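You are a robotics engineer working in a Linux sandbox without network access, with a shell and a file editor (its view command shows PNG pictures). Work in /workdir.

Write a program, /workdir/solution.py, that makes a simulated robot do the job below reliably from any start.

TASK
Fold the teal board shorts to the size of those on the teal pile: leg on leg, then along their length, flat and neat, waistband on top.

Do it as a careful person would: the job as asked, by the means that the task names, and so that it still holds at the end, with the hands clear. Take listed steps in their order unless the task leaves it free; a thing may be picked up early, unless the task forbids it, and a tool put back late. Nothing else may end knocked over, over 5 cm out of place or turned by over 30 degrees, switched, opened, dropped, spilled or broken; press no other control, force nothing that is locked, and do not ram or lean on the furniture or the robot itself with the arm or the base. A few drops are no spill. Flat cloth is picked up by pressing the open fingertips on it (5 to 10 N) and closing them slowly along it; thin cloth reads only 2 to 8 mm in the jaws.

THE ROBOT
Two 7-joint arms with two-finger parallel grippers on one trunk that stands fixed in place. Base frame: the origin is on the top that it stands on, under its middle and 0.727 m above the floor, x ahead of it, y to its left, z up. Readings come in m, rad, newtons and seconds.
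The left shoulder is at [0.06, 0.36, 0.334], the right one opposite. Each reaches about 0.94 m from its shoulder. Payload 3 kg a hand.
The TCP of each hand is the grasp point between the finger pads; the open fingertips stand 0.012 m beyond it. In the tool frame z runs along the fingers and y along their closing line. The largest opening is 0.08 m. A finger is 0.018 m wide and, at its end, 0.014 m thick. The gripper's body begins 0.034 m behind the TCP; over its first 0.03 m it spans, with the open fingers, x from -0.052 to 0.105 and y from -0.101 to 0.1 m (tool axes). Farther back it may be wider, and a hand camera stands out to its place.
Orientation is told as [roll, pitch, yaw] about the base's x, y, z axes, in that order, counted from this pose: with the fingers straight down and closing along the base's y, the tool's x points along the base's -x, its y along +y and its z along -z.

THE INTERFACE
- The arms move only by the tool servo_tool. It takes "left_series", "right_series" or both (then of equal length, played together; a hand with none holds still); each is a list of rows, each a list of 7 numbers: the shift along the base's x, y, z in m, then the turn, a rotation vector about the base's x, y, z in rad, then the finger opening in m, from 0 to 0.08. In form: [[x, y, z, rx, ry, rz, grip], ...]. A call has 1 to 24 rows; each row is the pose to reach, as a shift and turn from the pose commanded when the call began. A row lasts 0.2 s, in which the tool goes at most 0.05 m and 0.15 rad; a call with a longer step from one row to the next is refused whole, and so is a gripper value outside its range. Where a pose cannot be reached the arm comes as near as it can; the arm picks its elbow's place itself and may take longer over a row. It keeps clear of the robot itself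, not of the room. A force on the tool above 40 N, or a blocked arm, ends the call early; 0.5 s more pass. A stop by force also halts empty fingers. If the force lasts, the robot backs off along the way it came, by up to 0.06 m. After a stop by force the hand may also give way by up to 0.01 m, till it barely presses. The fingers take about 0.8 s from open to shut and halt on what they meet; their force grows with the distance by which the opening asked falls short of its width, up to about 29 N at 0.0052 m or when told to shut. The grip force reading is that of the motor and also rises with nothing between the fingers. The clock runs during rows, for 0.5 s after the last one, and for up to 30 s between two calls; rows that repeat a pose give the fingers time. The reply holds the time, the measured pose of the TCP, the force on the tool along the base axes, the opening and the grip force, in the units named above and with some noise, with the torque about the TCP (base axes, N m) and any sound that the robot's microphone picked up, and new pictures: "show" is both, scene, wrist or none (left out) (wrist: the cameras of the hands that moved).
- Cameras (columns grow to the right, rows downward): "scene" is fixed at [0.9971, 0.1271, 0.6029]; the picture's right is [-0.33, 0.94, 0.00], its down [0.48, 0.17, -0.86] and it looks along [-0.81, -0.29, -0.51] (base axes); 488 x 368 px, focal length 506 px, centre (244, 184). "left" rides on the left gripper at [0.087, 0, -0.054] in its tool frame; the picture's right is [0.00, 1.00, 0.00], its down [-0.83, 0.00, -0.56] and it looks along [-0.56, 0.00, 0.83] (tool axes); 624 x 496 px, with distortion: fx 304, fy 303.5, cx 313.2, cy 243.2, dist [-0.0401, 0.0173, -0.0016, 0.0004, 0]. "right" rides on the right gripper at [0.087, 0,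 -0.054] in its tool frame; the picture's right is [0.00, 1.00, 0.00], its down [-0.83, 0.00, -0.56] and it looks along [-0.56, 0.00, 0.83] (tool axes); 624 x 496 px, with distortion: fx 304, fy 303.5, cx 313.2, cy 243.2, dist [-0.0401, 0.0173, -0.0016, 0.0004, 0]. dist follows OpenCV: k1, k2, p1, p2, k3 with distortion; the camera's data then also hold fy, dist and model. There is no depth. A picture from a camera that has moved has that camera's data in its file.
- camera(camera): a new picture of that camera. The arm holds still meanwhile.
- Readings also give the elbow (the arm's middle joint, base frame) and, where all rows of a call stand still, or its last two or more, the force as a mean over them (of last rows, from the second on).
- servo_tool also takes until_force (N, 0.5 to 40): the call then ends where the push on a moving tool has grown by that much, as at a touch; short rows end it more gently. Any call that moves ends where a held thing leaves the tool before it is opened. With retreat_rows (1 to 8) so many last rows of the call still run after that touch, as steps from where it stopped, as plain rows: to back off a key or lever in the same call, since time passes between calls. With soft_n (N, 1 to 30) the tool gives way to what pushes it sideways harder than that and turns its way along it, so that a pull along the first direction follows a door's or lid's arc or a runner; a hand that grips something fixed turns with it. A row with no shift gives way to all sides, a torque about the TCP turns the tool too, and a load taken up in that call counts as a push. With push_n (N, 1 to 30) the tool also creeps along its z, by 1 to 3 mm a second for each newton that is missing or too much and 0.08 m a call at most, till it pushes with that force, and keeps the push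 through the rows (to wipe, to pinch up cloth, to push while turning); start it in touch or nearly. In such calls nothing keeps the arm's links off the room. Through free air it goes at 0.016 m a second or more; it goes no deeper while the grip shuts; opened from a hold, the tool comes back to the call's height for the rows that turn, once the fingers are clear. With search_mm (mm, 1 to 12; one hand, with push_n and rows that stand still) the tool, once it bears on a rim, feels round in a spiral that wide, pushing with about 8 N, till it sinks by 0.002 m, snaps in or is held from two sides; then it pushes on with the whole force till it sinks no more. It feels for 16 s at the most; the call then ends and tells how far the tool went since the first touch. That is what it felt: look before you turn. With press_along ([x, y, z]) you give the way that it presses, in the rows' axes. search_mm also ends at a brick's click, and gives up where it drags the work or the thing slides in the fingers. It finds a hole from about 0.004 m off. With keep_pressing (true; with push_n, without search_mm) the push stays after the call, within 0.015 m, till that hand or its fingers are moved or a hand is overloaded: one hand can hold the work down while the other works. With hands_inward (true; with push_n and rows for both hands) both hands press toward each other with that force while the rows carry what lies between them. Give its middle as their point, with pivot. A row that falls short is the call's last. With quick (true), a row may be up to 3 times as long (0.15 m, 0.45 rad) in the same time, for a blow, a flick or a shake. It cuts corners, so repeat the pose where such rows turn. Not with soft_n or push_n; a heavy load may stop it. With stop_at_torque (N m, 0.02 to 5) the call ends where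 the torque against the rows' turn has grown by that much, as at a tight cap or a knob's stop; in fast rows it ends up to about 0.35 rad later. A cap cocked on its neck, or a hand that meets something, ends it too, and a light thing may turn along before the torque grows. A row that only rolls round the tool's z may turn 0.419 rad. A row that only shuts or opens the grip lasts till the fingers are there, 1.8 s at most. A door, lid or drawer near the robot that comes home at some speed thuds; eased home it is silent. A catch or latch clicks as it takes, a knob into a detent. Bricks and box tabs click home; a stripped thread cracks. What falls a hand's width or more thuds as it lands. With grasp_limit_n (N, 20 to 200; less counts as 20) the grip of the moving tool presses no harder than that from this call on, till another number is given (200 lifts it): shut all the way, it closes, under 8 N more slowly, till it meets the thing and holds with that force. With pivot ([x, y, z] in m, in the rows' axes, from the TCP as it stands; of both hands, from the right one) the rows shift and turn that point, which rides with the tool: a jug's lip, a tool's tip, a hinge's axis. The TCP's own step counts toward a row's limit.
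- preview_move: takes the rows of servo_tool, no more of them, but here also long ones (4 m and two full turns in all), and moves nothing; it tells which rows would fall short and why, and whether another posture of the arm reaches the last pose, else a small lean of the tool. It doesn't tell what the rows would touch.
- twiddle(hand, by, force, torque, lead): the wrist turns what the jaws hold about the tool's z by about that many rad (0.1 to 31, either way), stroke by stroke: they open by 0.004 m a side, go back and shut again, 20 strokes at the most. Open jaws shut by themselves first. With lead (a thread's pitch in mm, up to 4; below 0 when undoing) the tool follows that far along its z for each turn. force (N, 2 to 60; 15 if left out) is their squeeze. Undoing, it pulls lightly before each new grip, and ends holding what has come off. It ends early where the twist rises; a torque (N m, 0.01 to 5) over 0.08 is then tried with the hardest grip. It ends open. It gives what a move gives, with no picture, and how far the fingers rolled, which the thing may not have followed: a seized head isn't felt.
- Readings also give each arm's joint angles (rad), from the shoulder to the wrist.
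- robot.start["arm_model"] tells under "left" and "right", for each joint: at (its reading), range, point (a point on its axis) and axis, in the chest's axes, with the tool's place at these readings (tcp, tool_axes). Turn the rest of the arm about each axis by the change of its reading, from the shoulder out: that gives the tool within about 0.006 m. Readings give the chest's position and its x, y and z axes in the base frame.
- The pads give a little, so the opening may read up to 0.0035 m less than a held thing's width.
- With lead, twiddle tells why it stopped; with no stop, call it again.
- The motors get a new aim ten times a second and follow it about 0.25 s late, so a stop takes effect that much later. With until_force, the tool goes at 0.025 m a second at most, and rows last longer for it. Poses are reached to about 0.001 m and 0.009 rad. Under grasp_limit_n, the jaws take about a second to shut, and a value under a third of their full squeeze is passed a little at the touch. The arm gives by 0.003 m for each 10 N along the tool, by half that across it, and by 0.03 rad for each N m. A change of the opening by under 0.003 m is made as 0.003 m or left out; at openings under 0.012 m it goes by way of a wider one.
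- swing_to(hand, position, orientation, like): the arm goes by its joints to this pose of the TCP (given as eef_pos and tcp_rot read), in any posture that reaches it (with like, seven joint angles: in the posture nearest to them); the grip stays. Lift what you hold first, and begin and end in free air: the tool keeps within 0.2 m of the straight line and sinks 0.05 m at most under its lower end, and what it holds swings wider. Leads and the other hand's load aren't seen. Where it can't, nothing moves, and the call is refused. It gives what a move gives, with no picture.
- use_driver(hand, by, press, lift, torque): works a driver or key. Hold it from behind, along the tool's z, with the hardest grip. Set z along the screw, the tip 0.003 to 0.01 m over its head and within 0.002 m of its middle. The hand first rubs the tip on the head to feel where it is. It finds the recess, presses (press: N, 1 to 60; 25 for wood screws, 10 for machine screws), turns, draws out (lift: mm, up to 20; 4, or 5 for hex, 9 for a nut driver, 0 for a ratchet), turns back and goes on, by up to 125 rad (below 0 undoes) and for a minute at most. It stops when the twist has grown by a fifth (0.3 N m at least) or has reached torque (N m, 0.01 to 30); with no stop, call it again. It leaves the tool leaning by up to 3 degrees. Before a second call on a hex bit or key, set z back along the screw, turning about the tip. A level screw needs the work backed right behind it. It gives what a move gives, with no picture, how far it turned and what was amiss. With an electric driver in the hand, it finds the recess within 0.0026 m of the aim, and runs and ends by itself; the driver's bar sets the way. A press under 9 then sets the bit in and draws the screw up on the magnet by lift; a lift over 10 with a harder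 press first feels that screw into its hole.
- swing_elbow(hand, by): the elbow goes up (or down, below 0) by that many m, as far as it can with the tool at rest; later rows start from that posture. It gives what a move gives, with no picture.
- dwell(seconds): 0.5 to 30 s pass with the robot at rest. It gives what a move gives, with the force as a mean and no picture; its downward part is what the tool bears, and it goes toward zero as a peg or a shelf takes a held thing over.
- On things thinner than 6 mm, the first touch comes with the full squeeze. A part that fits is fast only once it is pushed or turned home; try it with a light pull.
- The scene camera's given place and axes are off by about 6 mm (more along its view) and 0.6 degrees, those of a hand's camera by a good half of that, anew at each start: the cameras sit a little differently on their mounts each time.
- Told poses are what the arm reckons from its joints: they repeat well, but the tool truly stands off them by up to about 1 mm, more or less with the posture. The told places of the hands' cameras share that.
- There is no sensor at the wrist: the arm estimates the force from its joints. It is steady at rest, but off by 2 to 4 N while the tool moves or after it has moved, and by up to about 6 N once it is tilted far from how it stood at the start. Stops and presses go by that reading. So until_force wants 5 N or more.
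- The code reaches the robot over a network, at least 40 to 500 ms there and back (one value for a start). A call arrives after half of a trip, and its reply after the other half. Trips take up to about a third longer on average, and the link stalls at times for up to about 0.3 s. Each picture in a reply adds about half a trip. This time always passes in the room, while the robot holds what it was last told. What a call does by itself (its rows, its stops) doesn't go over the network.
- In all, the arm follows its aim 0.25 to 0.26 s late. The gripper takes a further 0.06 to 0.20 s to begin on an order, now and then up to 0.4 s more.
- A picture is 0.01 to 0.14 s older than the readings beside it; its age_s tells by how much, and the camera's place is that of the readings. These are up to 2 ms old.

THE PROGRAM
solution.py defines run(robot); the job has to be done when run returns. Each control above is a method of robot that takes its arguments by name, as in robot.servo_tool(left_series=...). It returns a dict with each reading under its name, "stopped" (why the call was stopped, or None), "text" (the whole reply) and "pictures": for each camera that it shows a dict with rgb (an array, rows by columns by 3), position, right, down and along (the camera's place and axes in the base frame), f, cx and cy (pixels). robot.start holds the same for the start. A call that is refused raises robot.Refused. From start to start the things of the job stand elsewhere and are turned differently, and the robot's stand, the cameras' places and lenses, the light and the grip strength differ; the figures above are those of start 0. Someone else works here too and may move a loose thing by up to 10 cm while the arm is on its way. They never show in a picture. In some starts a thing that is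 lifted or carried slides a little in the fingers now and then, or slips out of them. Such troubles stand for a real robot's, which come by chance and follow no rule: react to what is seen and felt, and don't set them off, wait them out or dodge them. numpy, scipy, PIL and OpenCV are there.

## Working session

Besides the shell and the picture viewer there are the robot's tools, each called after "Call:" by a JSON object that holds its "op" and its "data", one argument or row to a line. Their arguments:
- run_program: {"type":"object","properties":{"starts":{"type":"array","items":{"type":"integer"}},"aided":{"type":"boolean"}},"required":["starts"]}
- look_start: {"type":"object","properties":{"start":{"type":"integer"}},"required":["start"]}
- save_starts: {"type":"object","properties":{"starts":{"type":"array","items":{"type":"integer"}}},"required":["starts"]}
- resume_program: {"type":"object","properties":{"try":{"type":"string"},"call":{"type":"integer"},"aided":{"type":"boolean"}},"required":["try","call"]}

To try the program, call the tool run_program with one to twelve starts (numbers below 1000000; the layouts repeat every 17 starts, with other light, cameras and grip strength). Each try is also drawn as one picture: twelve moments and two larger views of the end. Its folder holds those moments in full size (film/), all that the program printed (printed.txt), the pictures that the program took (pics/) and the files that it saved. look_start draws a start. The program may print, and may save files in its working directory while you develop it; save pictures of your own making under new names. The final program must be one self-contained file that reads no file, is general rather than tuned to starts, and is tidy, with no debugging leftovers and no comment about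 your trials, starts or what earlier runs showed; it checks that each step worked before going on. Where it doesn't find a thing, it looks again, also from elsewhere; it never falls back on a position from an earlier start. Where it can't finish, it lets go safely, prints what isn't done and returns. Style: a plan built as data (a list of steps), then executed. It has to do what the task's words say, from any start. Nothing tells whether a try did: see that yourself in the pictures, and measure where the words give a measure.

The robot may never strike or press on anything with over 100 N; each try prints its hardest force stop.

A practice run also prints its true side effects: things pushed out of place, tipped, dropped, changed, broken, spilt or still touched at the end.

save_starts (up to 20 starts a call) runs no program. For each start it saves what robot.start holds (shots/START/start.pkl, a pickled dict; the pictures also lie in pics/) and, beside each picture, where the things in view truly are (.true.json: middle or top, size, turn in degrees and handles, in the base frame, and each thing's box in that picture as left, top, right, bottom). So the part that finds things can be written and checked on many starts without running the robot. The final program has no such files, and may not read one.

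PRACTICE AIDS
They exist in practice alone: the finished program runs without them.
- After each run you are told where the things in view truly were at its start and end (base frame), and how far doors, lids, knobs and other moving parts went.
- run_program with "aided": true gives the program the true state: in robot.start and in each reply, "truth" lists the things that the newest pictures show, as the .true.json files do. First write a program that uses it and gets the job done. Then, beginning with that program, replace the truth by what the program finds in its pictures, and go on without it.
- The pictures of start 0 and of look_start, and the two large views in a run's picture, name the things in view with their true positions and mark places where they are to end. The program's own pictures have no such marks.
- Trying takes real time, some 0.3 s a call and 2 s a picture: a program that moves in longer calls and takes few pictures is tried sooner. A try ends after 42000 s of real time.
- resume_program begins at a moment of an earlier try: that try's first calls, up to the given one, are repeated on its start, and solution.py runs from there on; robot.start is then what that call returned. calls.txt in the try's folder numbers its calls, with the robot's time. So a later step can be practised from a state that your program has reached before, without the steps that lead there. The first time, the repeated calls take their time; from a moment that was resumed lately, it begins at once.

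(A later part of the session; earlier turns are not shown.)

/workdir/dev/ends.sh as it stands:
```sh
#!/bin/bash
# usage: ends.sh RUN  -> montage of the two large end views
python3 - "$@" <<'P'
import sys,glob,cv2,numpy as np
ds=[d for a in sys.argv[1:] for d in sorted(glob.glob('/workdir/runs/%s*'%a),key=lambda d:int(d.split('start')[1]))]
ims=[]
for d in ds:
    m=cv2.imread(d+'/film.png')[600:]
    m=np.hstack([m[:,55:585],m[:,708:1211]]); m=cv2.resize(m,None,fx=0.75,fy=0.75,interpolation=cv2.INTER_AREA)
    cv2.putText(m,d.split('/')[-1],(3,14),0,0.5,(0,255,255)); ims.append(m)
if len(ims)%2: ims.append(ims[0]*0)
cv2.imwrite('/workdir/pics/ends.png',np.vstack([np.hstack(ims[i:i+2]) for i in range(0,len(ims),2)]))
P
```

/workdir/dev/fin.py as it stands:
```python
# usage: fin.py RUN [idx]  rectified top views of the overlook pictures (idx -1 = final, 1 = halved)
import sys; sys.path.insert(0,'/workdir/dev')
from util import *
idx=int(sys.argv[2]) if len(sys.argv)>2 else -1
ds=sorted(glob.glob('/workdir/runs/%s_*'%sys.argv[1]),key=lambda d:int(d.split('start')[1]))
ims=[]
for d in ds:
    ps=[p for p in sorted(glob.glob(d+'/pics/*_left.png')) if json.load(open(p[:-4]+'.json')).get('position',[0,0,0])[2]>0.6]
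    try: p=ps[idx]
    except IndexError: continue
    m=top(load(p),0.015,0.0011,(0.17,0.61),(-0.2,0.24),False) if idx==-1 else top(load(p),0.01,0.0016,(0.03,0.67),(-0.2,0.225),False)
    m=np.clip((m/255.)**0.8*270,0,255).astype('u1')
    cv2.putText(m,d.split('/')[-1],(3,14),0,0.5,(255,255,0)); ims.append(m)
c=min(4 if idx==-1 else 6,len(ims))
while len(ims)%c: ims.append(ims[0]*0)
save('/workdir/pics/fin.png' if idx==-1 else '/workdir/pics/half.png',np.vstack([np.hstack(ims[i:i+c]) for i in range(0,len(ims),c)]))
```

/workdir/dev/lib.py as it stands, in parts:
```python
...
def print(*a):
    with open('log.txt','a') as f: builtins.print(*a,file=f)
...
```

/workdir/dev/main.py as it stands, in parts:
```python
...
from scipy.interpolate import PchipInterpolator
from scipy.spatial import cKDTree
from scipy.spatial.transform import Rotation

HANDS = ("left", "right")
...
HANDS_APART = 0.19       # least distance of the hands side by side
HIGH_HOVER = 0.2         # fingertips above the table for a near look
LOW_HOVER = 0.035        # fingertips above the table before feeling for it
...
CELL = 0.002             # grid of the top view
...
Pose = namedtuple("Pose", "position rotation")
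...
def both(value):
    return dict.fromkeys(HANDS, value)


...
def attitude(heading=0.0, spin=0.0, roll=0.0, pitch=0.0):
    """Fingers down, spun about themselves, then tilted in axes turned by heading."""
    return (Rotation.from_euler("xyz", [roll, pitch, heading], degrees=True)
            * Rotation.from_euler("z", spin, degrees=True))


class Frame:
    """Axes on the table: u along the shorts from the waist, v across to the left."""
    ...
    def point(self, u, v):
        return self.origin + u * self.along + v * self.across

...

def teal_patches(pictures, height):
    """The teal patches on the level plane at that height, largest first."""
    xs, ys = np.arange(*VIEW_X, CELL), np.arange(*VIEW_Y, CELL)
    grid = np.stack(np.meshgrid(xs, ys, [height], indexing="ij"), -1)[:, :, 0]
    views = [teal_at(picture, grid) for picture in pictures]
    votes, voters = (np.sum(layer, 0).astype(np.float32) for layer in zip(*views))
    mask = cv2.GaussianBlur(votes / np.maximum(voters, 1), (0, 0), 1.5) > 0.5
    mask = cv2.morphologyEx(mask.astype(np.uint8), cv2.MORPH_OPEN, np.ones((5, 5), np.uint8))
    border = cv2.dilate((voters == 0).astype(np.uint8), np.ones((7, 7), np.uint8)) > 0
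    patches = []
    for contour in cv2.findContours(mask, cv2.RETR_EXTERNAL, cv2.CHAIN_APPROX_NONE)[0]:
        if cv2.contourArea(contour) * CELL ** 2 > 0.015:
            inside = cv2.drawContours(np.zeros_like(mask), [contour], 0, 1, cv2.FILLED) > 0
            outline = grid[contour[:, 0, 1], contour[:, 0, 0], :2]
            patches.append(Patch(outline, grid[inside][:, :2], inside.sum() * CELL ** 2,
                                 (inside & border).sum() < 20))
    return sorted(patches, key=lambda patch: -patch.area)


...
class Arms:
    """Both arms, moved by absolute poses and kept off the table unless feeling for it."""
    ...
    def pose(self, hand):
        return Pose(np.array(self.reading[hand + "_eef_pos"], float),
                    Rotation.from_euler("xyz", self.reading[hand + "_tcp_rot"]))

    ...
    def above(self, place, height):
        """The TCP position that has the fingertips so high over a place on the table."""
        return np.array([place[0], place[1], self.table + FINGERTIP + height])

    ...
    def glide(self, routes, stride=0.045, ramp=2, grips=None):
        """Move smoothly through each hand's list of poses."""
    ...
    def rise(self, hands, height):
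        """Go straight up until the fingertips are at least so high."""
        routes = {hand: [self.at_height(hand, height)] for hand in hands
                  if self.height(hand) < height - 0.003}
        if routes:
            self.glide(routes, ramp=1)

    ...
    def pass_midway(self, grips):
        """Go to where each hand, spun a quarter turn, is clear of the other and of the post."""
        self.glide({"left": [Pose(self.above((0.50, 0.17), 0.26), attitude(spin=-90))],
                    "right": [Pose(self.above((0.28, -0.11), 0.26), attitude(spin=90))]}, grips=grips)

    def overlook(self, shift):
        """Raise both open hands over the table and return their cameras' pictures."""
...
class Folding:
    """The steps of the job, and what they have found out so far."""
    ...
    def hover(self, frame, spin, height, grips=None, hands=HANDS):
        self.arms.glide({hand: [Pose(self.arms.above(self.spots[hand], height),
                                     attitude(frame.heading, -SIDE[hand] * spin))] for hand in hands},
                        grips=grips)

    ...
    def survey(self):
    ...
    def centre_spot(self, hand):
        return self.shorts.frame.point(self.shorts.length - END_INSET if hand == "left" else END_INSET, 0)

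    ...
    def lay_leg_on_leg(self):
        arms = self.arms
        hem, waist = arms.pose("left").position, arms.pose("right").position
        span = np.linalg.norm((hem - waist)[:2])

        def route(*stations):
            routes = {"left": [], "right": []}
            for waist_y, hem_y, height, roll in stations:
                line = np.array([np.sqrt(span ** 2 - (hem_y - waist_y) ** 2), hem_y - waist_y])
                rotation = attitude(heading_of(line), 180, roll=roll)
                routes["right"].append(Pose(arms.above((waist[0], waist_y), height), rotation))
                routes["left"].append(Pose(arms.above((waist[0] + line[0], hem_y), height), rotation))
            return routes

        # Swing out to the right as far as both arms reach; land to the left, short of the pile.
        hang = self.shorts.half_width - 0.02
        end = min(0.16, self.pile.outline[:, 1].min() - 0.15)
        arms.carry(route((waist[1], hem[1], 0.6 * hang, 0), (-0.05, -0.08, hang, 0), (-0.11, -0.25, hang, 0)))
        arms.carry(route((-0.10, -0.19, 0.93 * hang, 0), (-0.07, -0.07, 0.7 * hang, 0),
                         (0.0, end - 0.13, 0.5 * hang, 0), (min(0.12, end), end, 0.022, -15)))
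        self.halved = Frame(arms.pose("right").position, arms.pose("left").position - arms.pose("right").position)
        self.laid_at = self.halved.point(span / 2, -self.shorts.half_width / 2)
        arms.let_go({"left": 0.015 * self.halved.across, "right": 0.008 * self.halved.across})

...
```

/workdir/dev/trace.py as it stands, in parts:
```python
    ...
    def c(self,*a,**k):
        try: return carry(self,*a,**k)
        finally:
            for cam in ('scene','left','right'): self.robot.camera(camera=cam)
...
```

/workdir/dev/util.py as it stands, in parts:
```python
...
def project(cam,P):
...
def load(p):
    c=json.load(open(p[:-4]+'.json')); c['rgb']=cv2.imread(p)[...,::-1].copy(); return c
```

```bash
cd /workdir && python3 - <<'E'
import json,glob,numpy as np
for s in range(17):
    th={}
    for f in glob.glob('shots/%d/pics/*.true.json'%s):
        d=json.load(open(f))
        for t in (d if isinstance(d,list) else d.get('things',d)):
            th[(t['name'],round(t['centre'][2],3))]=t
    sh=[t for t in th.values() if t['name']=='board shorts'][0]; c=np.array(sh['own_corners'])
    a=(c[0]+c[1]-c[2]-c[3])
    print(s,sh['neck'],'%.1f'%np.degrees(np.arctan2(a[1],a[0])),[(t['centre'][:2],t['yaw']) for t in th.values() if t['name']!='board shorts'])
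E
cat dev/t5.py dev/util.py
```

```text
0 [0.093, -0.032, -0.005] -2.6 []
1 [0.087, -0.053, -0.005] 7.1 [([0.313, 0.478], 99.0)]
2 [0.105, -0.035, -0.003] 1.8 [([0.349, 0.482], 89.0), ([0.357, 0.491], 86.0)]
3 [0.098, -0.013, -0.006] -5.0 []
4 [0.088, -0.03, -0.005] 3.8 [([0.285, 0.489], 108.0), ([0.288, 0.495], 105.0)]
5 [0.097, -0.005, -0.004] 1.1 []
6 [0.109, -0.018, -0.003] 8.5 [([0.334, 0.551], 104.0)]
7 [0.08, -0.034, -0.003] 9.8 [([0.308, 0.545], 100.0), ([0.313, 0.559], 97.0)]
8 [0.073, 0.005, -0.003] 5.2 [([0.326, 0.552], 90.0), ([0.334, 0.557], 87.0)]
9 [0.097, -0.019, -0.006] 0.7 [([0.352, 0.468], 89.0), ([0.36, 0.479], 87.0)]
10 [0.068, 0.006, 0.001] -1.0 []
11 [0.083, -0.057, -0.004] 7.4 []
12 [0.105, -0.024, 0.0] 2.6 [([0.298, 0.483], 99.0), ([0.302, 0.493], 96.0)]
13 [0.106, 0.012, -0.003] 7.0 [([0.286, 0.52], 100.0), ([0.291, 0.533], 97.0)]
14 [0.104, -0.02, -0.005] 3.9 []
15 [0.103, -0.016, -0.001] -0.3 [([0.405, 0.509], 96.0)]
16 [0.074, -0.009, -0.002] -1.3 []
# offline check of survey and near aims on saved pictures
import sys,re; sys.path.insert(0,'/workdir/dev')
from util import *
import main as M
class R: start={'left_opening':.08,'right_opening':.08}
E=[]
for d in sorted(glob.glob('/workdir/runs/01[4679]_*')):
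    L=open(d+'/log.txt').read().split('\n')
    m=re.match(r'   T (\[\[.*\]\]) (\[.*\])',[l for l in L if l.startswith('   T')][0]); c=np.array(eval(m[1])); n=np.array(eval(m[2])); F=M.Frame(n,(c[0]+c[1])/2-n)
    P={h:[load(p) for p in sorted(glob.glob(d+'/pics/*_%s.png'%h))[1:4]] for h in M.HANDS}
    j=M.Folding(R); j.arms.picture=lambda h:P[h].pop(0); j.arms.overlook=lambda s:{h:P[h].pop(0) for h in M.HANDS}
    j.survey(); j.aim_between_legs(); j.aim_at_waistband(); j.aim_between_legs()
    E.append([*F.local(j.spots['left']),*F.local(j.spots['right']),j.shorts.half_waist,j.fold_at])
E=np.array(E)*1e3
for f in (np.mean,np.std,np.min,np.max): print(f(E,0).round(1))
k=np.random.rand(2,4,6)*0.3; print(M.smooth_rows(k,0.03,5).shape, abs(M.smooth_rows(k,0.03,5)[:,-1]-k[:,-1]).max())
import numpy as np, cv2, pickle, json, glob
def project(cam,P):
    d=P-np.asarray(cam['position'])
    z=d@np.asarray(cam['along']); zz=np.maximum(z,1e-3)
    x=d@np.asarray(cam['right'])/zz; y=d@np.asarray(cam['down'])/zz
    ok=(z>0.02)&(x*x+y*y<2.2)
    if 'dist' in cam:
        k1,k2,p1,p2,k3=cam['dist']; r=x*x+y*y; g=1+k1*r+k2*r*r+k3*r**3
        x,y=x*g+2*p1*x*y+p2*(r+2*x*x), y*g+p1*(r+2*y*y)+2*p2*x*y
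    u=cam['cx']+cam['f']*x; v=cam['cy']+cam.get('fy',cam['f'])*y
    return np.where(ok,u,-99),np.where(ok,v,-99)
def top(cam,z=0,res=0.002,X=(-0.2,0.8),Y=(-0.8,0.8),grid=True):
    xs=np.arange(X[0],X[1],res); ys=np.arange(Y[0],Y[1],res)
    P=np.stack([*np.meshgrid(xs,ys,indexing='ij'),np.full((len(xs),len(ys)),z)],-1)
    u,v=project(cam,P)
    im=cv2.remap(cam['rgb'],u.astype('f4'),v.astype('f4'),cv2.INTER_LINEAR)
    if grid:
        o=im.copy()
        for x in np.arange(-1,1,0.1):
            r=int(round((x-X[0])/res)); cv2.line(o,(0,r),(9999,r),(255,255,255),1); cv2.putText(im,'%.1f'%x,(0,r),0,0.4,(255,255,0));cv2.putText(o,'%.1f'%x,(0,r),0,0.4,(255,255,0))
            c=int(round((x-Y[0])/res)); cv2.line(o,(c,0),(c,9999),(255,255,255),1); cv2.putText(im,'%.1f'%x,(c,10),0,0.4,(255,255,0));cv2.putText(o,'%.1f'%x,(c,10),0,0.4,(255,255,0))
        im=cv2.addWeighted(im,0.75,o,0.25,0)
    return im
def save(p,im): cv2.imwrite(p,np.ascontiguousarray(im[...,::-1]))
def load(p):
    c=json.load(open(p[:-4]+'.json')); c['rgb']=cv2.imread(p)[...,::-1].copy(); return c
```

```bash
cd /workdir && cat > dev/x3.py <<'E'

def run(robot):
    import os,itertools
    k=int(os.getcwd().split('start')[-1])%2
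    job=Folding(robot); a=job.arms; job.survey(); a.table=0.035
    a.picture=lambda h:None
    Arms.holding=lambda *x:True
    base=job.shorts
    for x,y,h in itertools.product([(0.058,0.122)[k]],(-0.075,0.03),(-9,14)):
        F=Frame((x,y),(np.cos(np.radians(h)),np.sin(np.radians(h)))); job.shorts=base._replace(frame=F); tag=''
        try:
            job.spots={hand:job.centre_spot(hand) for hand in HANDS}
            a.pass_midway(both(0.05)); tag='high'
            job.hover(F,180,HIGH_HOVER-0.035); tag='low'; job.hover(F,180,0.012); tag='lay1'
            job.lay_leg_on_leg(); tag='ok'
        except Setback as s:
            print(s,[l[:300] for l in a.reading['text'].split('\n') if 'reach' in l])
        print(x,y,h,tag)
        a.rise(HANDS,0.12)
    a.overlook((0,0))
E
cat dev/main.py dev/x3.py > solution.py && python3 -c "import solution"
```

```text
(no output)
```

Call:
{"op": "run_program", "data": {
  "starts": [10,13],
  "aided": true
}}

```text
start 10: the program ran to its end; ended at 83 s after 28 calls; force stops 0; side effects: none; picture: runs/022_start10/film.png
truly, at the start (base frame, m): board shorts middle [0.31, 0.003, 0.002], its own corners (two of the hem, then the upper outer ends) [[0.543, -0.317, 0.006], [0.552, 0.317, 0.006], [0.071, 0.205, 0.006], [0.066, -0.188, 0.01]], the middle of its top edge [0.068, 0.006, 0.001], 100% lying open
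truly, at the end (base frame, m): board shorts middle [0.31, 0.003, 0.002], its own corners (two of the hem, then the upper outer ends) [[0.543, -0.317, 0.006], [0.552, 0.317, 0.006], [0.071, 0.205, 0.006], [0.066, -0.188, 0.01]], the middle of its top edge [0.068, 0.006, 0.001], 100% lying open
a pose was out of reach ['right hand out of reach, approached as far as the arm can: row 6 (row 6: joint 4 at its end (1 is at the shoulder); short by 0.006 m and 0.0 rad)']
0.058 -0.075 -9 low
a pose was out of reach ["right hand out of reach, approached as far as the arm can: row 17 (row 17: the arm would meet the robot's body; short by 0.028 m and 0.052 rad)"]
0.058 -0.075 14 lay1
a pose was out of reach ["right hand out of reach, approached as far as the arm can: row 17 (row 17: the arm would meet the robot's body; short by 0.03 m and 0.052 rad)"]
0.058 0.03 -9 lay1
a pose was out of reach ["right hand out of reach, approached as far as the arm can: row 16 (row 16: the arm would meet the robot's body; short by 0.009 m and 0.017 rad)"]
0.058 0.03 14 lay1

start 13: the program ran to its end; ended at 106 s after 34 calls; force stops 0; side effects: none; picture: runs/022_start13/film.png
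truly, at the start (base frame, m): board shorts middle [0.345, 0.043, -0.002], its own corners (two of the hem, then the upper outer ends) [[0.622, -0.242, 0.002], [0.542, 0.387, 0.002], [0.081, 0.209, 0.002], [0.131, -0.181, 0.006]], the middle of its top edge [0.106, 0.012, -0.003], 100% lying open; folded board shorts middle [0.286, 0.52, 0.02], turned 100.0 degrees; folded board shorts middle [0.291, 0.533, 0.003], turned 97.0 degrees
truly, at the end (base frame, m): board shorts middle [0.345, 0.043, -0.002], its own corners (two of the hem, then the upper outer ends) [[0.622, -0.242, 0.002], [0.542, 0.387, 0.002], [0.081, 0.209, 0.002], [0.131, -0.181, 0.006]], the middle of its top edge [0.106, 0.012, -0.003], 100% lying open
0.122 -0.075 -9 ok
0.122 -0.075 14 ok
0.122 0.03 -9 ok
0.122 0.03 14 ok
```

```bash
cd /workdir && cut -c1-200 runs/022_start10/calls.txt; cat > dev/x4.py <<'E'

def run(robot):
    job=Folding(robot); a=job.arms; job.survey()
    a.pass_midway(both(0.0))
    for x in (0.095,0.10,0.105,0.11,0.12,0.13):
        a.glide({'left':[Pose(a.above((x+0.39,0),0.17),attitude(0,-180))],'right':[Pose(a.above((x,0),0.17),attitude(0,180))]})
        for z in (0.27,0.297,0.33):
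          for ye in (-0.16,):
            now=a.pose('right'); rows=[]
            ys=np.arange(-0.05,-0.161,-0.01)
            P=[(-0.015,0.2,-1),(-0.03,0.24,-2),(-0.04,z-0.03,-3)]+[(y,z,np.interp(-y,[0.05,0.11],[-4.4,-21])) for y in ys]
            for y,h,hd in P: rows.append([*(a.above((x,y),h)-now.position),*(attitude(hd,180)*now.rotation.inv()).as_rotvec(),0.0])
            r=robot.preview_move(right_series=rows); print(x,z,r['text'][:190].replace('\n',' '))
        now=a.pose('right'); rows=[]
        for f in np.linspace(0,1.2,13): rows.append([*(a.above((x,0.12*f),max(0.022,0.15-0.128*f))-now.position),*(attitude(5,180,roll=-15*min(1,f))*now.rotation.inv()).as_rotvec(),0.045])
        r=robot.preview_move(right_series=rows); print(x,'land',r['text'][:190].replace('\n',' '))
    a.overlook((0,0))
E
cat dev/main.py dev/x4.py > solution.py && python3 -c "import solution"
```

```text
1 2.6 s servo_tool
2 2.7 s camera
3 2.8 s camera
4 6.5 s servo_tool
5 10.1 s servo_tool
6 12.3 s servo_tool
7 14.2 s servo_tool
8 17.8 s servo_tool
9 21.6 s servo_tool
10 24.3 s servo_tool
11 29.9 s servo_tool
12 35.1 s servo_tool
13 36.1 s servo_tool
14 39.7 s servo_tool
15 43.3 s servo_tool
16 45.7 s servo_tool
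17 50.5 s servo_tool
18 54.6 s servo_tool
19 55.6 s servo_tool
20 59.2 s servo_tool
21 63.0 s servo_tool
22 65.4 s servo_tool
23 70.8 s servo_tool
24 71.6 s servo_tool
25 75.4 s servo_tool
26 76.4 s servo_tool
27 79.8 s servo_tool
28 83.2 s servo_tool
```

Call:
{"op": "run_program", "data": {
  "starts": [10],
  "aided": true
}}

```text
start 10: the program ran to its end; ended at 25 s after 38 calls; force stops 0; side effects: none; picture: runs/023_start10/film.png
truly, at the start (base frame, m): board shorts middle [0.31, 0.003, 0.002], its own corners (two of the hem, then the upper outer ends) [[0.543, -0.317, 0.006], [0.552, 0.317, 0.006], [0.071, 0.205, 0.006], [0.066, -0.188, 0.01]], the middle of its top edge [0.068, 0.006, 0.001], 100% lying open
truly, at the end (base frame, m): board shorts middle [0.31, 0.003, 0.002], its own corners (two of the hem, then the upper outer ends) [[0.543, -0.317, 0.006], [0.552, 0.317, 0.006], [0.071, 0.205, 0.006], [0.066, -0.188, 0.01]], the middle of its top edge [0.068, 0.006, 0.001], 100% lying open
0.095 0.27 every row is in reach
0.095 0.297 every row is in reach
0.095 0.33 every row is in reach
0.095 land right hand would fall short: row 4, 5, 6, 7, 8, 9, 10, 11, 12, 13 (row 4: the arm would meet the robot's body; short by 0.011 m and 0.017 rad; no clear posture reaches the last pose from her
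0.1 0.27 every row is in reach
0.1 0.297 every row is in reach
0.1 0.33 every row is in reach
0.1 land every row is in reach
0.105 0.27 every row is in reach
0.105 0.297 every row is in reach
0.105 0.33 every row is in reach
0.105 land every row is in reach
0.11 0.27 every row is in reach
0.11 0.297 every row is in reach
0.11 0.33 every row is in reach
0.11 land every row is in reach
0.12 0.27 every row is in reach
0.12 0.297 every row is in reach
0.12 0.33 every row is in reach
0.12 land every row is in reach
0.13 0.27 every row is in reach
0.13 0.297 every row is in reach
0.13 0.33 every row is in reach
0.13 land every row is in reach
```

```bash
cd /workdir && cp dev/main.py dev/main_v2.py && python3 - <<'E'
s=open('dev/main.py').read()
def rep(a,b):
    global s
    assert s.count(a)==1,a
    s=s.replace(a,b)
rep('''from scipy.spatial import cKDTree
''','''from scipy.ndimage import distance_transform_edt
from scipy.spatial import cKDTree
''')
rep('''HIGH_HOVER = 0.2 ''','''CLEAR_OF_POST = 0.115    # least x at which a hand passes the post between the arms
HIGH_HOVER = 0.2 ''')
rep('''def teal_patches(pictures, height):''','''def blob_contours(mask):
    """Outer contours of a mask's blobs, parted where they only touch each other."""
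    count, cores = cv2.connectedComponents((distance_transform_edt(mask, CELL) > 0.025).astype(np.uint8))
    owner = cores[tuple(distance_transform_edt(cores == 0, return_indices=True)[1])]
    return [contour for label in range(1, count) for contour
            in cv2.findContours(mask * (owner == label), cv2.RETR_EXTERNAL, cv2.CHAIN_APPROX_NONE)[0]]


def teal_patches(pictures, height):''')
rep('''    for contour in cv2.findContours(mask, cv2.RETR_EXTERNAL, cv2.CHAIN_APPROX_NONE)[0]:
''','''    for contour in blob_contours(mask):
''')
rep('''        span = np.linalg.norm((hem - waist)[:2])
''','''        span, waist_x = np.linalg.norm((hem - waist)[:2]), max(waist[0], CLEAR_OF_POST)
''')
rep('(waist[0], waist_y)','(waist_x, waist_y)')
rep('(waist[0] + line[0], hem_y)','(waist_x + line[0], hem_y)')
open('dev/main.py','w').write(s)
E
cat > dev/t6.py <<'E'
import sys,re,time; sys.path.insert(0,'/workdir/dev')
from util import *
import main as M, main_v2 as O
from scipy.spatial import cKDTree
class R: start={'left_opening':.08,'right_opening':.08}
def surv(X,P):
    j=X.Folding(R); j.arms.overlook=lambda s:P
    try: j.survey()
    except X.Setback: return np.full(7,np.nan)
    return np.r_[j.shorts.frame.origin[:2],j.shorts.frame.point(j.shorts.length,0)[:2],j.shorts.half_width,j.shorts.half_waist,j.fold_at]*1e3
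for d in sorted(glob.glob('/workdir/runs/019_*')+glob.glob('/workdir/runs/02[01]_*')):
    P={h:load(sorted(glob.glob(d+'/pics/*_%s.png'%h))[1]) for h in M.HANDS}
    t=time.time(); a=surv(M,P); t=time.time()-t; b=surv(O,P)
    ps=M.teal_patches(P.values(),0); dd,i=cKDTree(ps[1].outline).query(ps[0].outline); k=dd.argmin()
    Q={}
    for h,p in P.items():
        u,v=project(p,np.array([[*ps[0].outline[k],0],[*ps[1].outline[i[k]],0]])); q=dict(p); q['rgb']=p['rgb'].copy()
        cv2.line(q['rgb'],(int(u[0]),int(v[0])),(int(u[1]),int(v[1])),(30,90,90),14); Q[h]=q
    print(d[-4:],'%.1fs gap %.0f'%(t,dd[k]*1e3),abs(a-b).max().round(1),'bridged new',(surv(M,Q)-b).round(0),'old',surv(O,Q)[0])
print(M.blob_contours(np.zeros((50,60),'u1')))
E
python3 dev/t6.py
```

```text
1000 0.2s gap 46 0.0 bridged new [-0.  1. -0.  1.  8.  0. -0.] old nan
1001 0.1s gap 78 0.0 bridged new [-0.  4.  0. -0. 16.  1.  2.] old nan
1002 0.1s gap 52 0.0 bridged new [ 0.  1.  1.  1. 10.  0.  0.] old nan
1003 0.1s gap 87 0.0 bridged new [-0.  4.  0. -0. 16.  1.  6.] old nan
1004 0.2s gap 44 0.0 bridged new [ 0.  1. -1.  1.  9.  0.  1.] old nan
1005 0.2s gap 48 0.0 bridged new [-0.  1. -0.  1. 10.  0. -0.] old nan
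1006 0.2s gap 26 0.0 bridged new [0. 1. 1. 1. 5. 0. 0.] old nan
1007 0.1s gap 71 0.0 bridged new [0. 1. 0. 1. 9. 0. 1.] old nan
1008 0.2s gap 81 0.0 bridged new [ 0.  2. -0.  2. 18.  0. 10.] old nan
1009 0.2s gap 80 0.0 bridged new [-1.  2. -0.  2. 15.  0.  0.] old nan
1010 0.2s gap 70 0.0 bridged new [ 0.  2. -0.  2. 17.  0.  2.] old nan
1011 0.1s gap 54 0.0 bridged new [-0.  1.  0.  1. 12.  0.  2.] old nan
2000 0.1s gap 44 0.0 bridged new [ 0.  1. -0.  1. 12.  0.  1.] old nan
2001 0.2s gap 58 0.0 bridged new [-0.  1.  0.  1. 10.  0.  5.] old nan
2002 0.1s gap 32 0.0 bridged new [ 0.  1. -0.  1.  6. -0. -2.] old nan
2003 0.2s gap 46 0.0 bridged new [-0.  1. -0.  1.  8.  0.  1.] old nan
2010 0.2s gap 70 0.0 bridged new [-0.  1. -1.  1. 12. -0.  1.] old nan
2011 0.1s gap 79 0.0 bridged new [ 0.  2.  0.  2. 17.  0.  5.] old nan
2012 0.2s gap 80 0.0 bridged new [ 0.  2. -0.  2. 20.  0.  1.] old nan
2013 0.1s gap 71 0.0 bridged new [-0.  2. -0.  2. 17.  0.  2.] old nan
2014 0.2s gap 53 0.0 bridged new [-0.  1.  1.  1. 13.  0. -0.] old nan
2015 0.2s gap 24 0.0 bridged new [0. 1. 0. 1. 6. 0. 1.] old nan
[]
```

```bash
cd /workdir && cp dev/main.py solution.py && python3 -c "import solution" && python3 -m pyflakes solution.py 2>&1 | head; grep -n "open(\|truth\|pickle\|import os" solution.py; awk 'length>115' solution.py; md5sum solution.py
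```

```text
python3.13: No module named pyflakes
0f169642aa99f45c0307d05e685fe527  solution.py
```

Call:
{"op": "run_program", "data": {
  "starts": [5100,5101,5102,5103,5104,5105,5106,5107,5108,5109,5110,5111]
}}

```text
start 5100: the program ran to its end; ended at 129 s after 57 calls; force stops 0; side effects: none; picture: runs/024_start5100/film.png
truly, at the start (base frame, m): board shorts middle [0.334, -0.042, -0.006], its own corners (two of the hem, then the upper outer ends) [[0.559, -0.369, -0.002], [0.586, 0.265, -0.002], [0.102, 0.166, -0.002], [0.085, -0.226, 0.002]], the middle of its top edge [0.093, -0.032, -0.007], 100% lying open
truly, at the end (base frame, m): board shorts middle [0.42, 0.059, 0.0], its own corners (two of the hem, then the upper outer ends) [[0.366, -0.118, -0.007], [0.348, -0.11, 0.001], [0.285, -0.019, -0.007], [0.284, -0.029, 0.007]], the middle of its top edge [0.255, 0.161, 0.007], 31% lying open
folded to 0.270 x 0.300 m; the pile measures 0.276 x 0.308 m

start 5101: the program ran to its end; ended at 124 s after 54 calls; force stops 0; side effects: none; picture: runs/024_start5101/film.png
truly, at the start (base frame, m): board shorts middle [0.327, -0.022, -0.006], its own corners (two of the hem, then the upper outer ends) [[0.604, -0.306, -0.002], [0.523, 0.323, -0.002], [0.062, 0.144, -0.002], [0.113, -0.246, 0.002]], the middle of its top edge [0.087, -0.053, -0.007], 100% lying open
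truly, at the end (base frame, m): board shorts middle [0.415, 0.047, 0.001], its own corners (two of the hem, then the upper outer ends) [[0.367, -0.121, -0.007], [0.336, -0.119, 0.001], [0.277, -0.035, -0.007], [0.28, -0.041, 0.011]], the middle of its top edge [0.246, 0.148, 0.005], 31% lying open
folded to 0.278 x 0.294 m; the pile measures 0.278 x 0.303 m

start 5102: the program ran to its end; ended at 118 s after 54 calls; force stops 0; side effects: none; picture: runs/024_start5102/film.png
truly, at the start (base frame, m): board shorts middle [0.347, -0.026, -0.003], its own corners (two of the hem, then the upper outer ends) [[0.596, -0.335, 0.001], [0.573, 0.299, 0.001], [0.099, 0.163, 0.001], [0.113, -0.229, 0.005]], the middle of its top edge [0.105, -0.035, -0.004], 100% lying open
truly, at the end (base frame, m): board shorts middle [0.438, 0.061, 0.004], its own corners (two of the hem, then the upper outer ends) [[0.387, -0.105, -0.004], [0.368, -0.106, 0.01], [0.297, -0.026, -0.003], [0.308, -0.032, 0.011]], the middle of its top edge [0.268, 0.156, 0.01], 30% lying open
folded to 0.277 x 0.288 m; the pile measures 0.280 x 0.306 m

start 5103: the program ran to its end; ended at 108 s after 54 calls; force stops 0; side effects: none; picture: runs/024_start5103/film.png
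truly, at the start (base frame, m): board shorts middle [0.339, -0.033, -0.005], its own corners (two of the hem, then the upper outer ends) [[0.55, -0.369, -0.001], [0.603, 0.263, -0.001], [0.115, 0.185, 0.0], [0.083, -0.207, 0.004]], the middle of its top edge [0.098, -0.013, -0.006], 100% lying open; folded board shorts middle [0.384, 0.448, 0.017], turned 83.0 degrees
truly, at the end (base frame, m): board shorts middle [0.427, 0.042, 0.002], its own corners (two of the hem, then the upper outer ends) [[0.37, -0.123, -0.006], [0.35, -0.124, -0.003], [0.283, -0.035, -0.004], [0.291, -0.043, 0.01]], the middle of its top edge [0.264, 0.148, 0.009], 30% lying open
folded to 0.273 x 0.289 m; the pile measures 0.280 x 0.306 m

start 5104: the program ran to its end; ended at 123 s after 54 calls; force stops 0; side effects: none; picture: runs/024_start5104/film.png
truly, at the start (base frame, m): board shorts middle [0.329, -0.013, 0.001], its own corners (two of the hem, then the upper outer ends) [[0.589, -0.313, 0.005], [0.544, 0.32, 0.005], [0.074, 0.168, 0.005], [0.102, -0.224, 0.009]], the middle of its top edge [0.088, -0.03, 0.0], 100% lying open
truly, at the end (base frame, m): board shorts middle [0.415, 0.046, 0.008], its own corners (two of the hem, then the upper outer ends) [[0.37, -0.108, -0.001], [0.349, -0.114, 0.004], [0.261, -0.025, 0.0], [0.283, -0.036, 0.033]], the middle of its top edge [0.242, 0.143, 0.016], 31% lying open
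folded to 0.286 x 0.293 m; the pile measures 0.283 x 0.311 m

start 5105: the program ran to its end; ended at 106 s after 54 calls; force stops 0; side effects: none; picture: runs/024_start5105/film.png
truly, at the start (base frame, m): board shorts middle [0.339, 0.0, -0.006], its own corners (two of the hem, then the upper outer ends) [[0.584, -0.311, -0.002], [0.569, 0.323, -0.002], [0.093, 0.193, -0.002], [0.102, -0.2, 0.002]], the middle of its top edge [0.097, -0.005, -0.007], 100% lying open
truly, at the end (base frame, m): board shorts middle [0.421, 0.048, 0.001], its own corners (two of the hem, then the upper outer ends) [[0.379, -0.125, -0.007], [0.351, -0.11, 0.007], [0.278, -0.025, -0.007], [0.285, -0.034, 0.02]], the middle of its top edge [0.252, 0.151, 0.002], 31% lying open
folded to 0.273 x 0.295 m; the pile measures 0.278 x 0.300 m

start 5106: the program ran to its end; ended at 124 s after 54 calls; force stops 0; side effects: none; picture: runs/024_start5106/film.png
truly, at the start (base frame, m): board shorts middle [0.348, 0.019, 0.001], its own corners (two of the hem, then the upper outer ends) [[0.631, -0.259, 0.005], [0.535, 0.368, 0.005], [0.079, 0.178, 0.005], [0.139, -0.21, 0.009]], the middle of its top edge [0.109, -0.018, 0.0], 100% lying open; folded board shorts middle [0.334, 0.551, 0.022], turned 104.0 degrees; folded board shorts middle [0.338, 0.562, 0.006], turned 102.0 degrees
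truly, at the end (base frame, m): board shorts middle [0.44, 0.058, 0.007], its own corners (two of the hem, then the upper outer ends) [[0.392, -0.103, 0.0], [0.369, -0.104, 0.01], [0.299, -0.03, 0.001], [0.307, -0.036, 0.017]], the middle of its top edge [0.266, 0.153, 0.011], 31% lying open
folded to 0.281 x 0.289 m; the pile measures 0.285 x 0.309 m

start 5107: the program ran to its end; ended at 108 s after 54 calls; force stops 0; side effects: none; picture: runs/024_start5107/film.png
truly, at the start (base frame, m): board shorts middle [0.318, 0.008, -0.005], its own corners (two of the hem, then the upper outer ends) [[0.608, -0.263, -0.001], [0.498, 0.362, -0.001], [0.046, 0.161, -0.001], [0.115, -0.225, 0.003]], the middle of its top edge [0.08, -0.034, -0.006], 100% lying open
truly, at the end (base frame, m): board shorts middle [0.409, 0.059, 0.002], its own corners (two of the hem, then the upper outer ends) [[0.353, -0.11, -0.006], [0.34, -0.111, 0.009], [0.273, -0.023, -0.006], [0.283, -0.034, 0.007]], the middle of its top edge [0.244, 0.156, 0.01], 30% lying open
folded to 0.269 x 0.294 m; the pile measures 0.277 x 0.305 m

start 5108: the program ran to its end; ended at 112 s after 54 calls; force stops 0; side effects: none; picture: runs/024_start5108/film.png
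truly, at the start (base frame, m): board shorts middle [0.313, 0.028, -0.001], its own corners (two of the hem, then the upper outer ends) [[0.58, -0.266, 0.003], [0.52, 0.366, 0.003], [0.054, 0.202, 0.003], [0.092, -0.189, 0.007]], the middle of its top edge [0.073, 0.005, -0.002], 100% lying open
truly, at the end (base frame, m): board shorts middle [0.4, 0.046, 0.006], its own corners (two of the hem, then the upper outer ends) [[0.358, -0.124, -0.003], [0.327, -0.111, 0.013], [0.263, -0.033, -0.002], [0.272, -0.045, 0.023]], the middle of its top edge [0.227, 0.137, 0.01], 31% lying open
folded to 0.276 x 0.293 m; the pile measures 0.274 x 0.302 m

start 5109: the program ran to its end; ended at 121 s after 54 calls; force stops 0; side effects: none; picture: runs/024_start5109/film.png
truly, at the start (base frame, m): board shorts middle [0.339, -0.016, -0.005], its own corners (two of the hem, then the upper outer ends) [[0.582, -0.329, -0.001], [0.572, 0.305, -0.001], [0.094, 0.179, -0.001], [0.101, -0.214, 0.003]], the middle of its top edge [0.097, -0.019, -0.006], 100% lying open
truly, at the end (base frame, m): board shorts middle [0.427, 0.057, 0.001], its own corners (two of the hem, then the upper outer ends) [[0.379, -0.121, -0.006], [0.36, -0.114, 0.0], [0.291, -0.022, -0.006], [0.29, -0.031, 0.008]], the middle of its top edge [0.259, 0.159, 0.008], 31% lying open
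folded to 0.269 x 0.297 m; the pile measures 0.274 x 0.298 m

start 5110: the program ran to its end; ended at 106 s after 52 calls; force stops 0; side effects: none; picture: runs/024_start5110/film.png
truly, at the start (base frame, m): board shorts middle [0.31, 0.003, -0.002], its own corners (two of the hem, then the upper outer ends) [[0.543, -0.317, 0.002], [0.552, 0.317, 0.002], [0.071, 0.205, 0.003], [0.066, -0.188, 0.007]], the middle of its top edge [0.068, 0.006, -0.003], 100% lying open; folded board shorts middle [0.346, 0.512, 0.02], turned 93.0 degrees; folded board shorts middle [0.352, 0.524, 0.003], turned 90.0 degrees
truly, at the end (base frame, m): board shorts middle [0.397, 0.058, 0.005], its own corners (two of the hem, then the upper outer ends) [[0.353, -0.112, -0.003], [0.33, -0.11, 0.011], [0.249, -0.016, -0.002], [0.263, -0.029, 0.017]], the middle of its top edge [0.228, 0.155, 0.016], 31% lying open
folded to 0.281 x 0.293 m; the pile measures 0.278 x 0.308 m

start 5111: the program ran to its end; ended at 124 s after 55 calls; force stops 0; side effects: none; picture: runs/024_start5111/film.png
truly, at the start (base frame, m): board shorts middle [0.323, -0.025, 0.0], its own corners (two of the hem, then the upper outer ends) [[0.601, -0.308, 0.004], [0.517, 0.321, 0.004], [0.057, 0.14, 0.004], [0.11, -0.25, 0.008]], the middle of its top edge [0.083, -0.057, -0.001], 100% lying open; folded board shorts middle [0.343, 0.481, 0.021], turned 101.0 degrees; folded board shorts middle [0.348, 0.494, 0.005], turned 98.0 degrees
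truly, at the end (base frame, m): board shorts middle [0.416, 0.046, 0.007], its own corners (two of the hem, then the upper outer ends) [[0.383, -0.083, -0.002], [0.354, -0.106, 0.011], [0.263, -0.033, -0.001], [0.283, -0.041, 0.034]], the middle of its top edge [0.238, 0.138, 0.012], 30% lying open
folded to 0.281 x 0.291 m; the pile measures 0.285 x 0.310 m
```

```bash
cd /workdir && python3 dev/fin.py 024; sh dev/ends.sh 024
```

```text
(no output)
```

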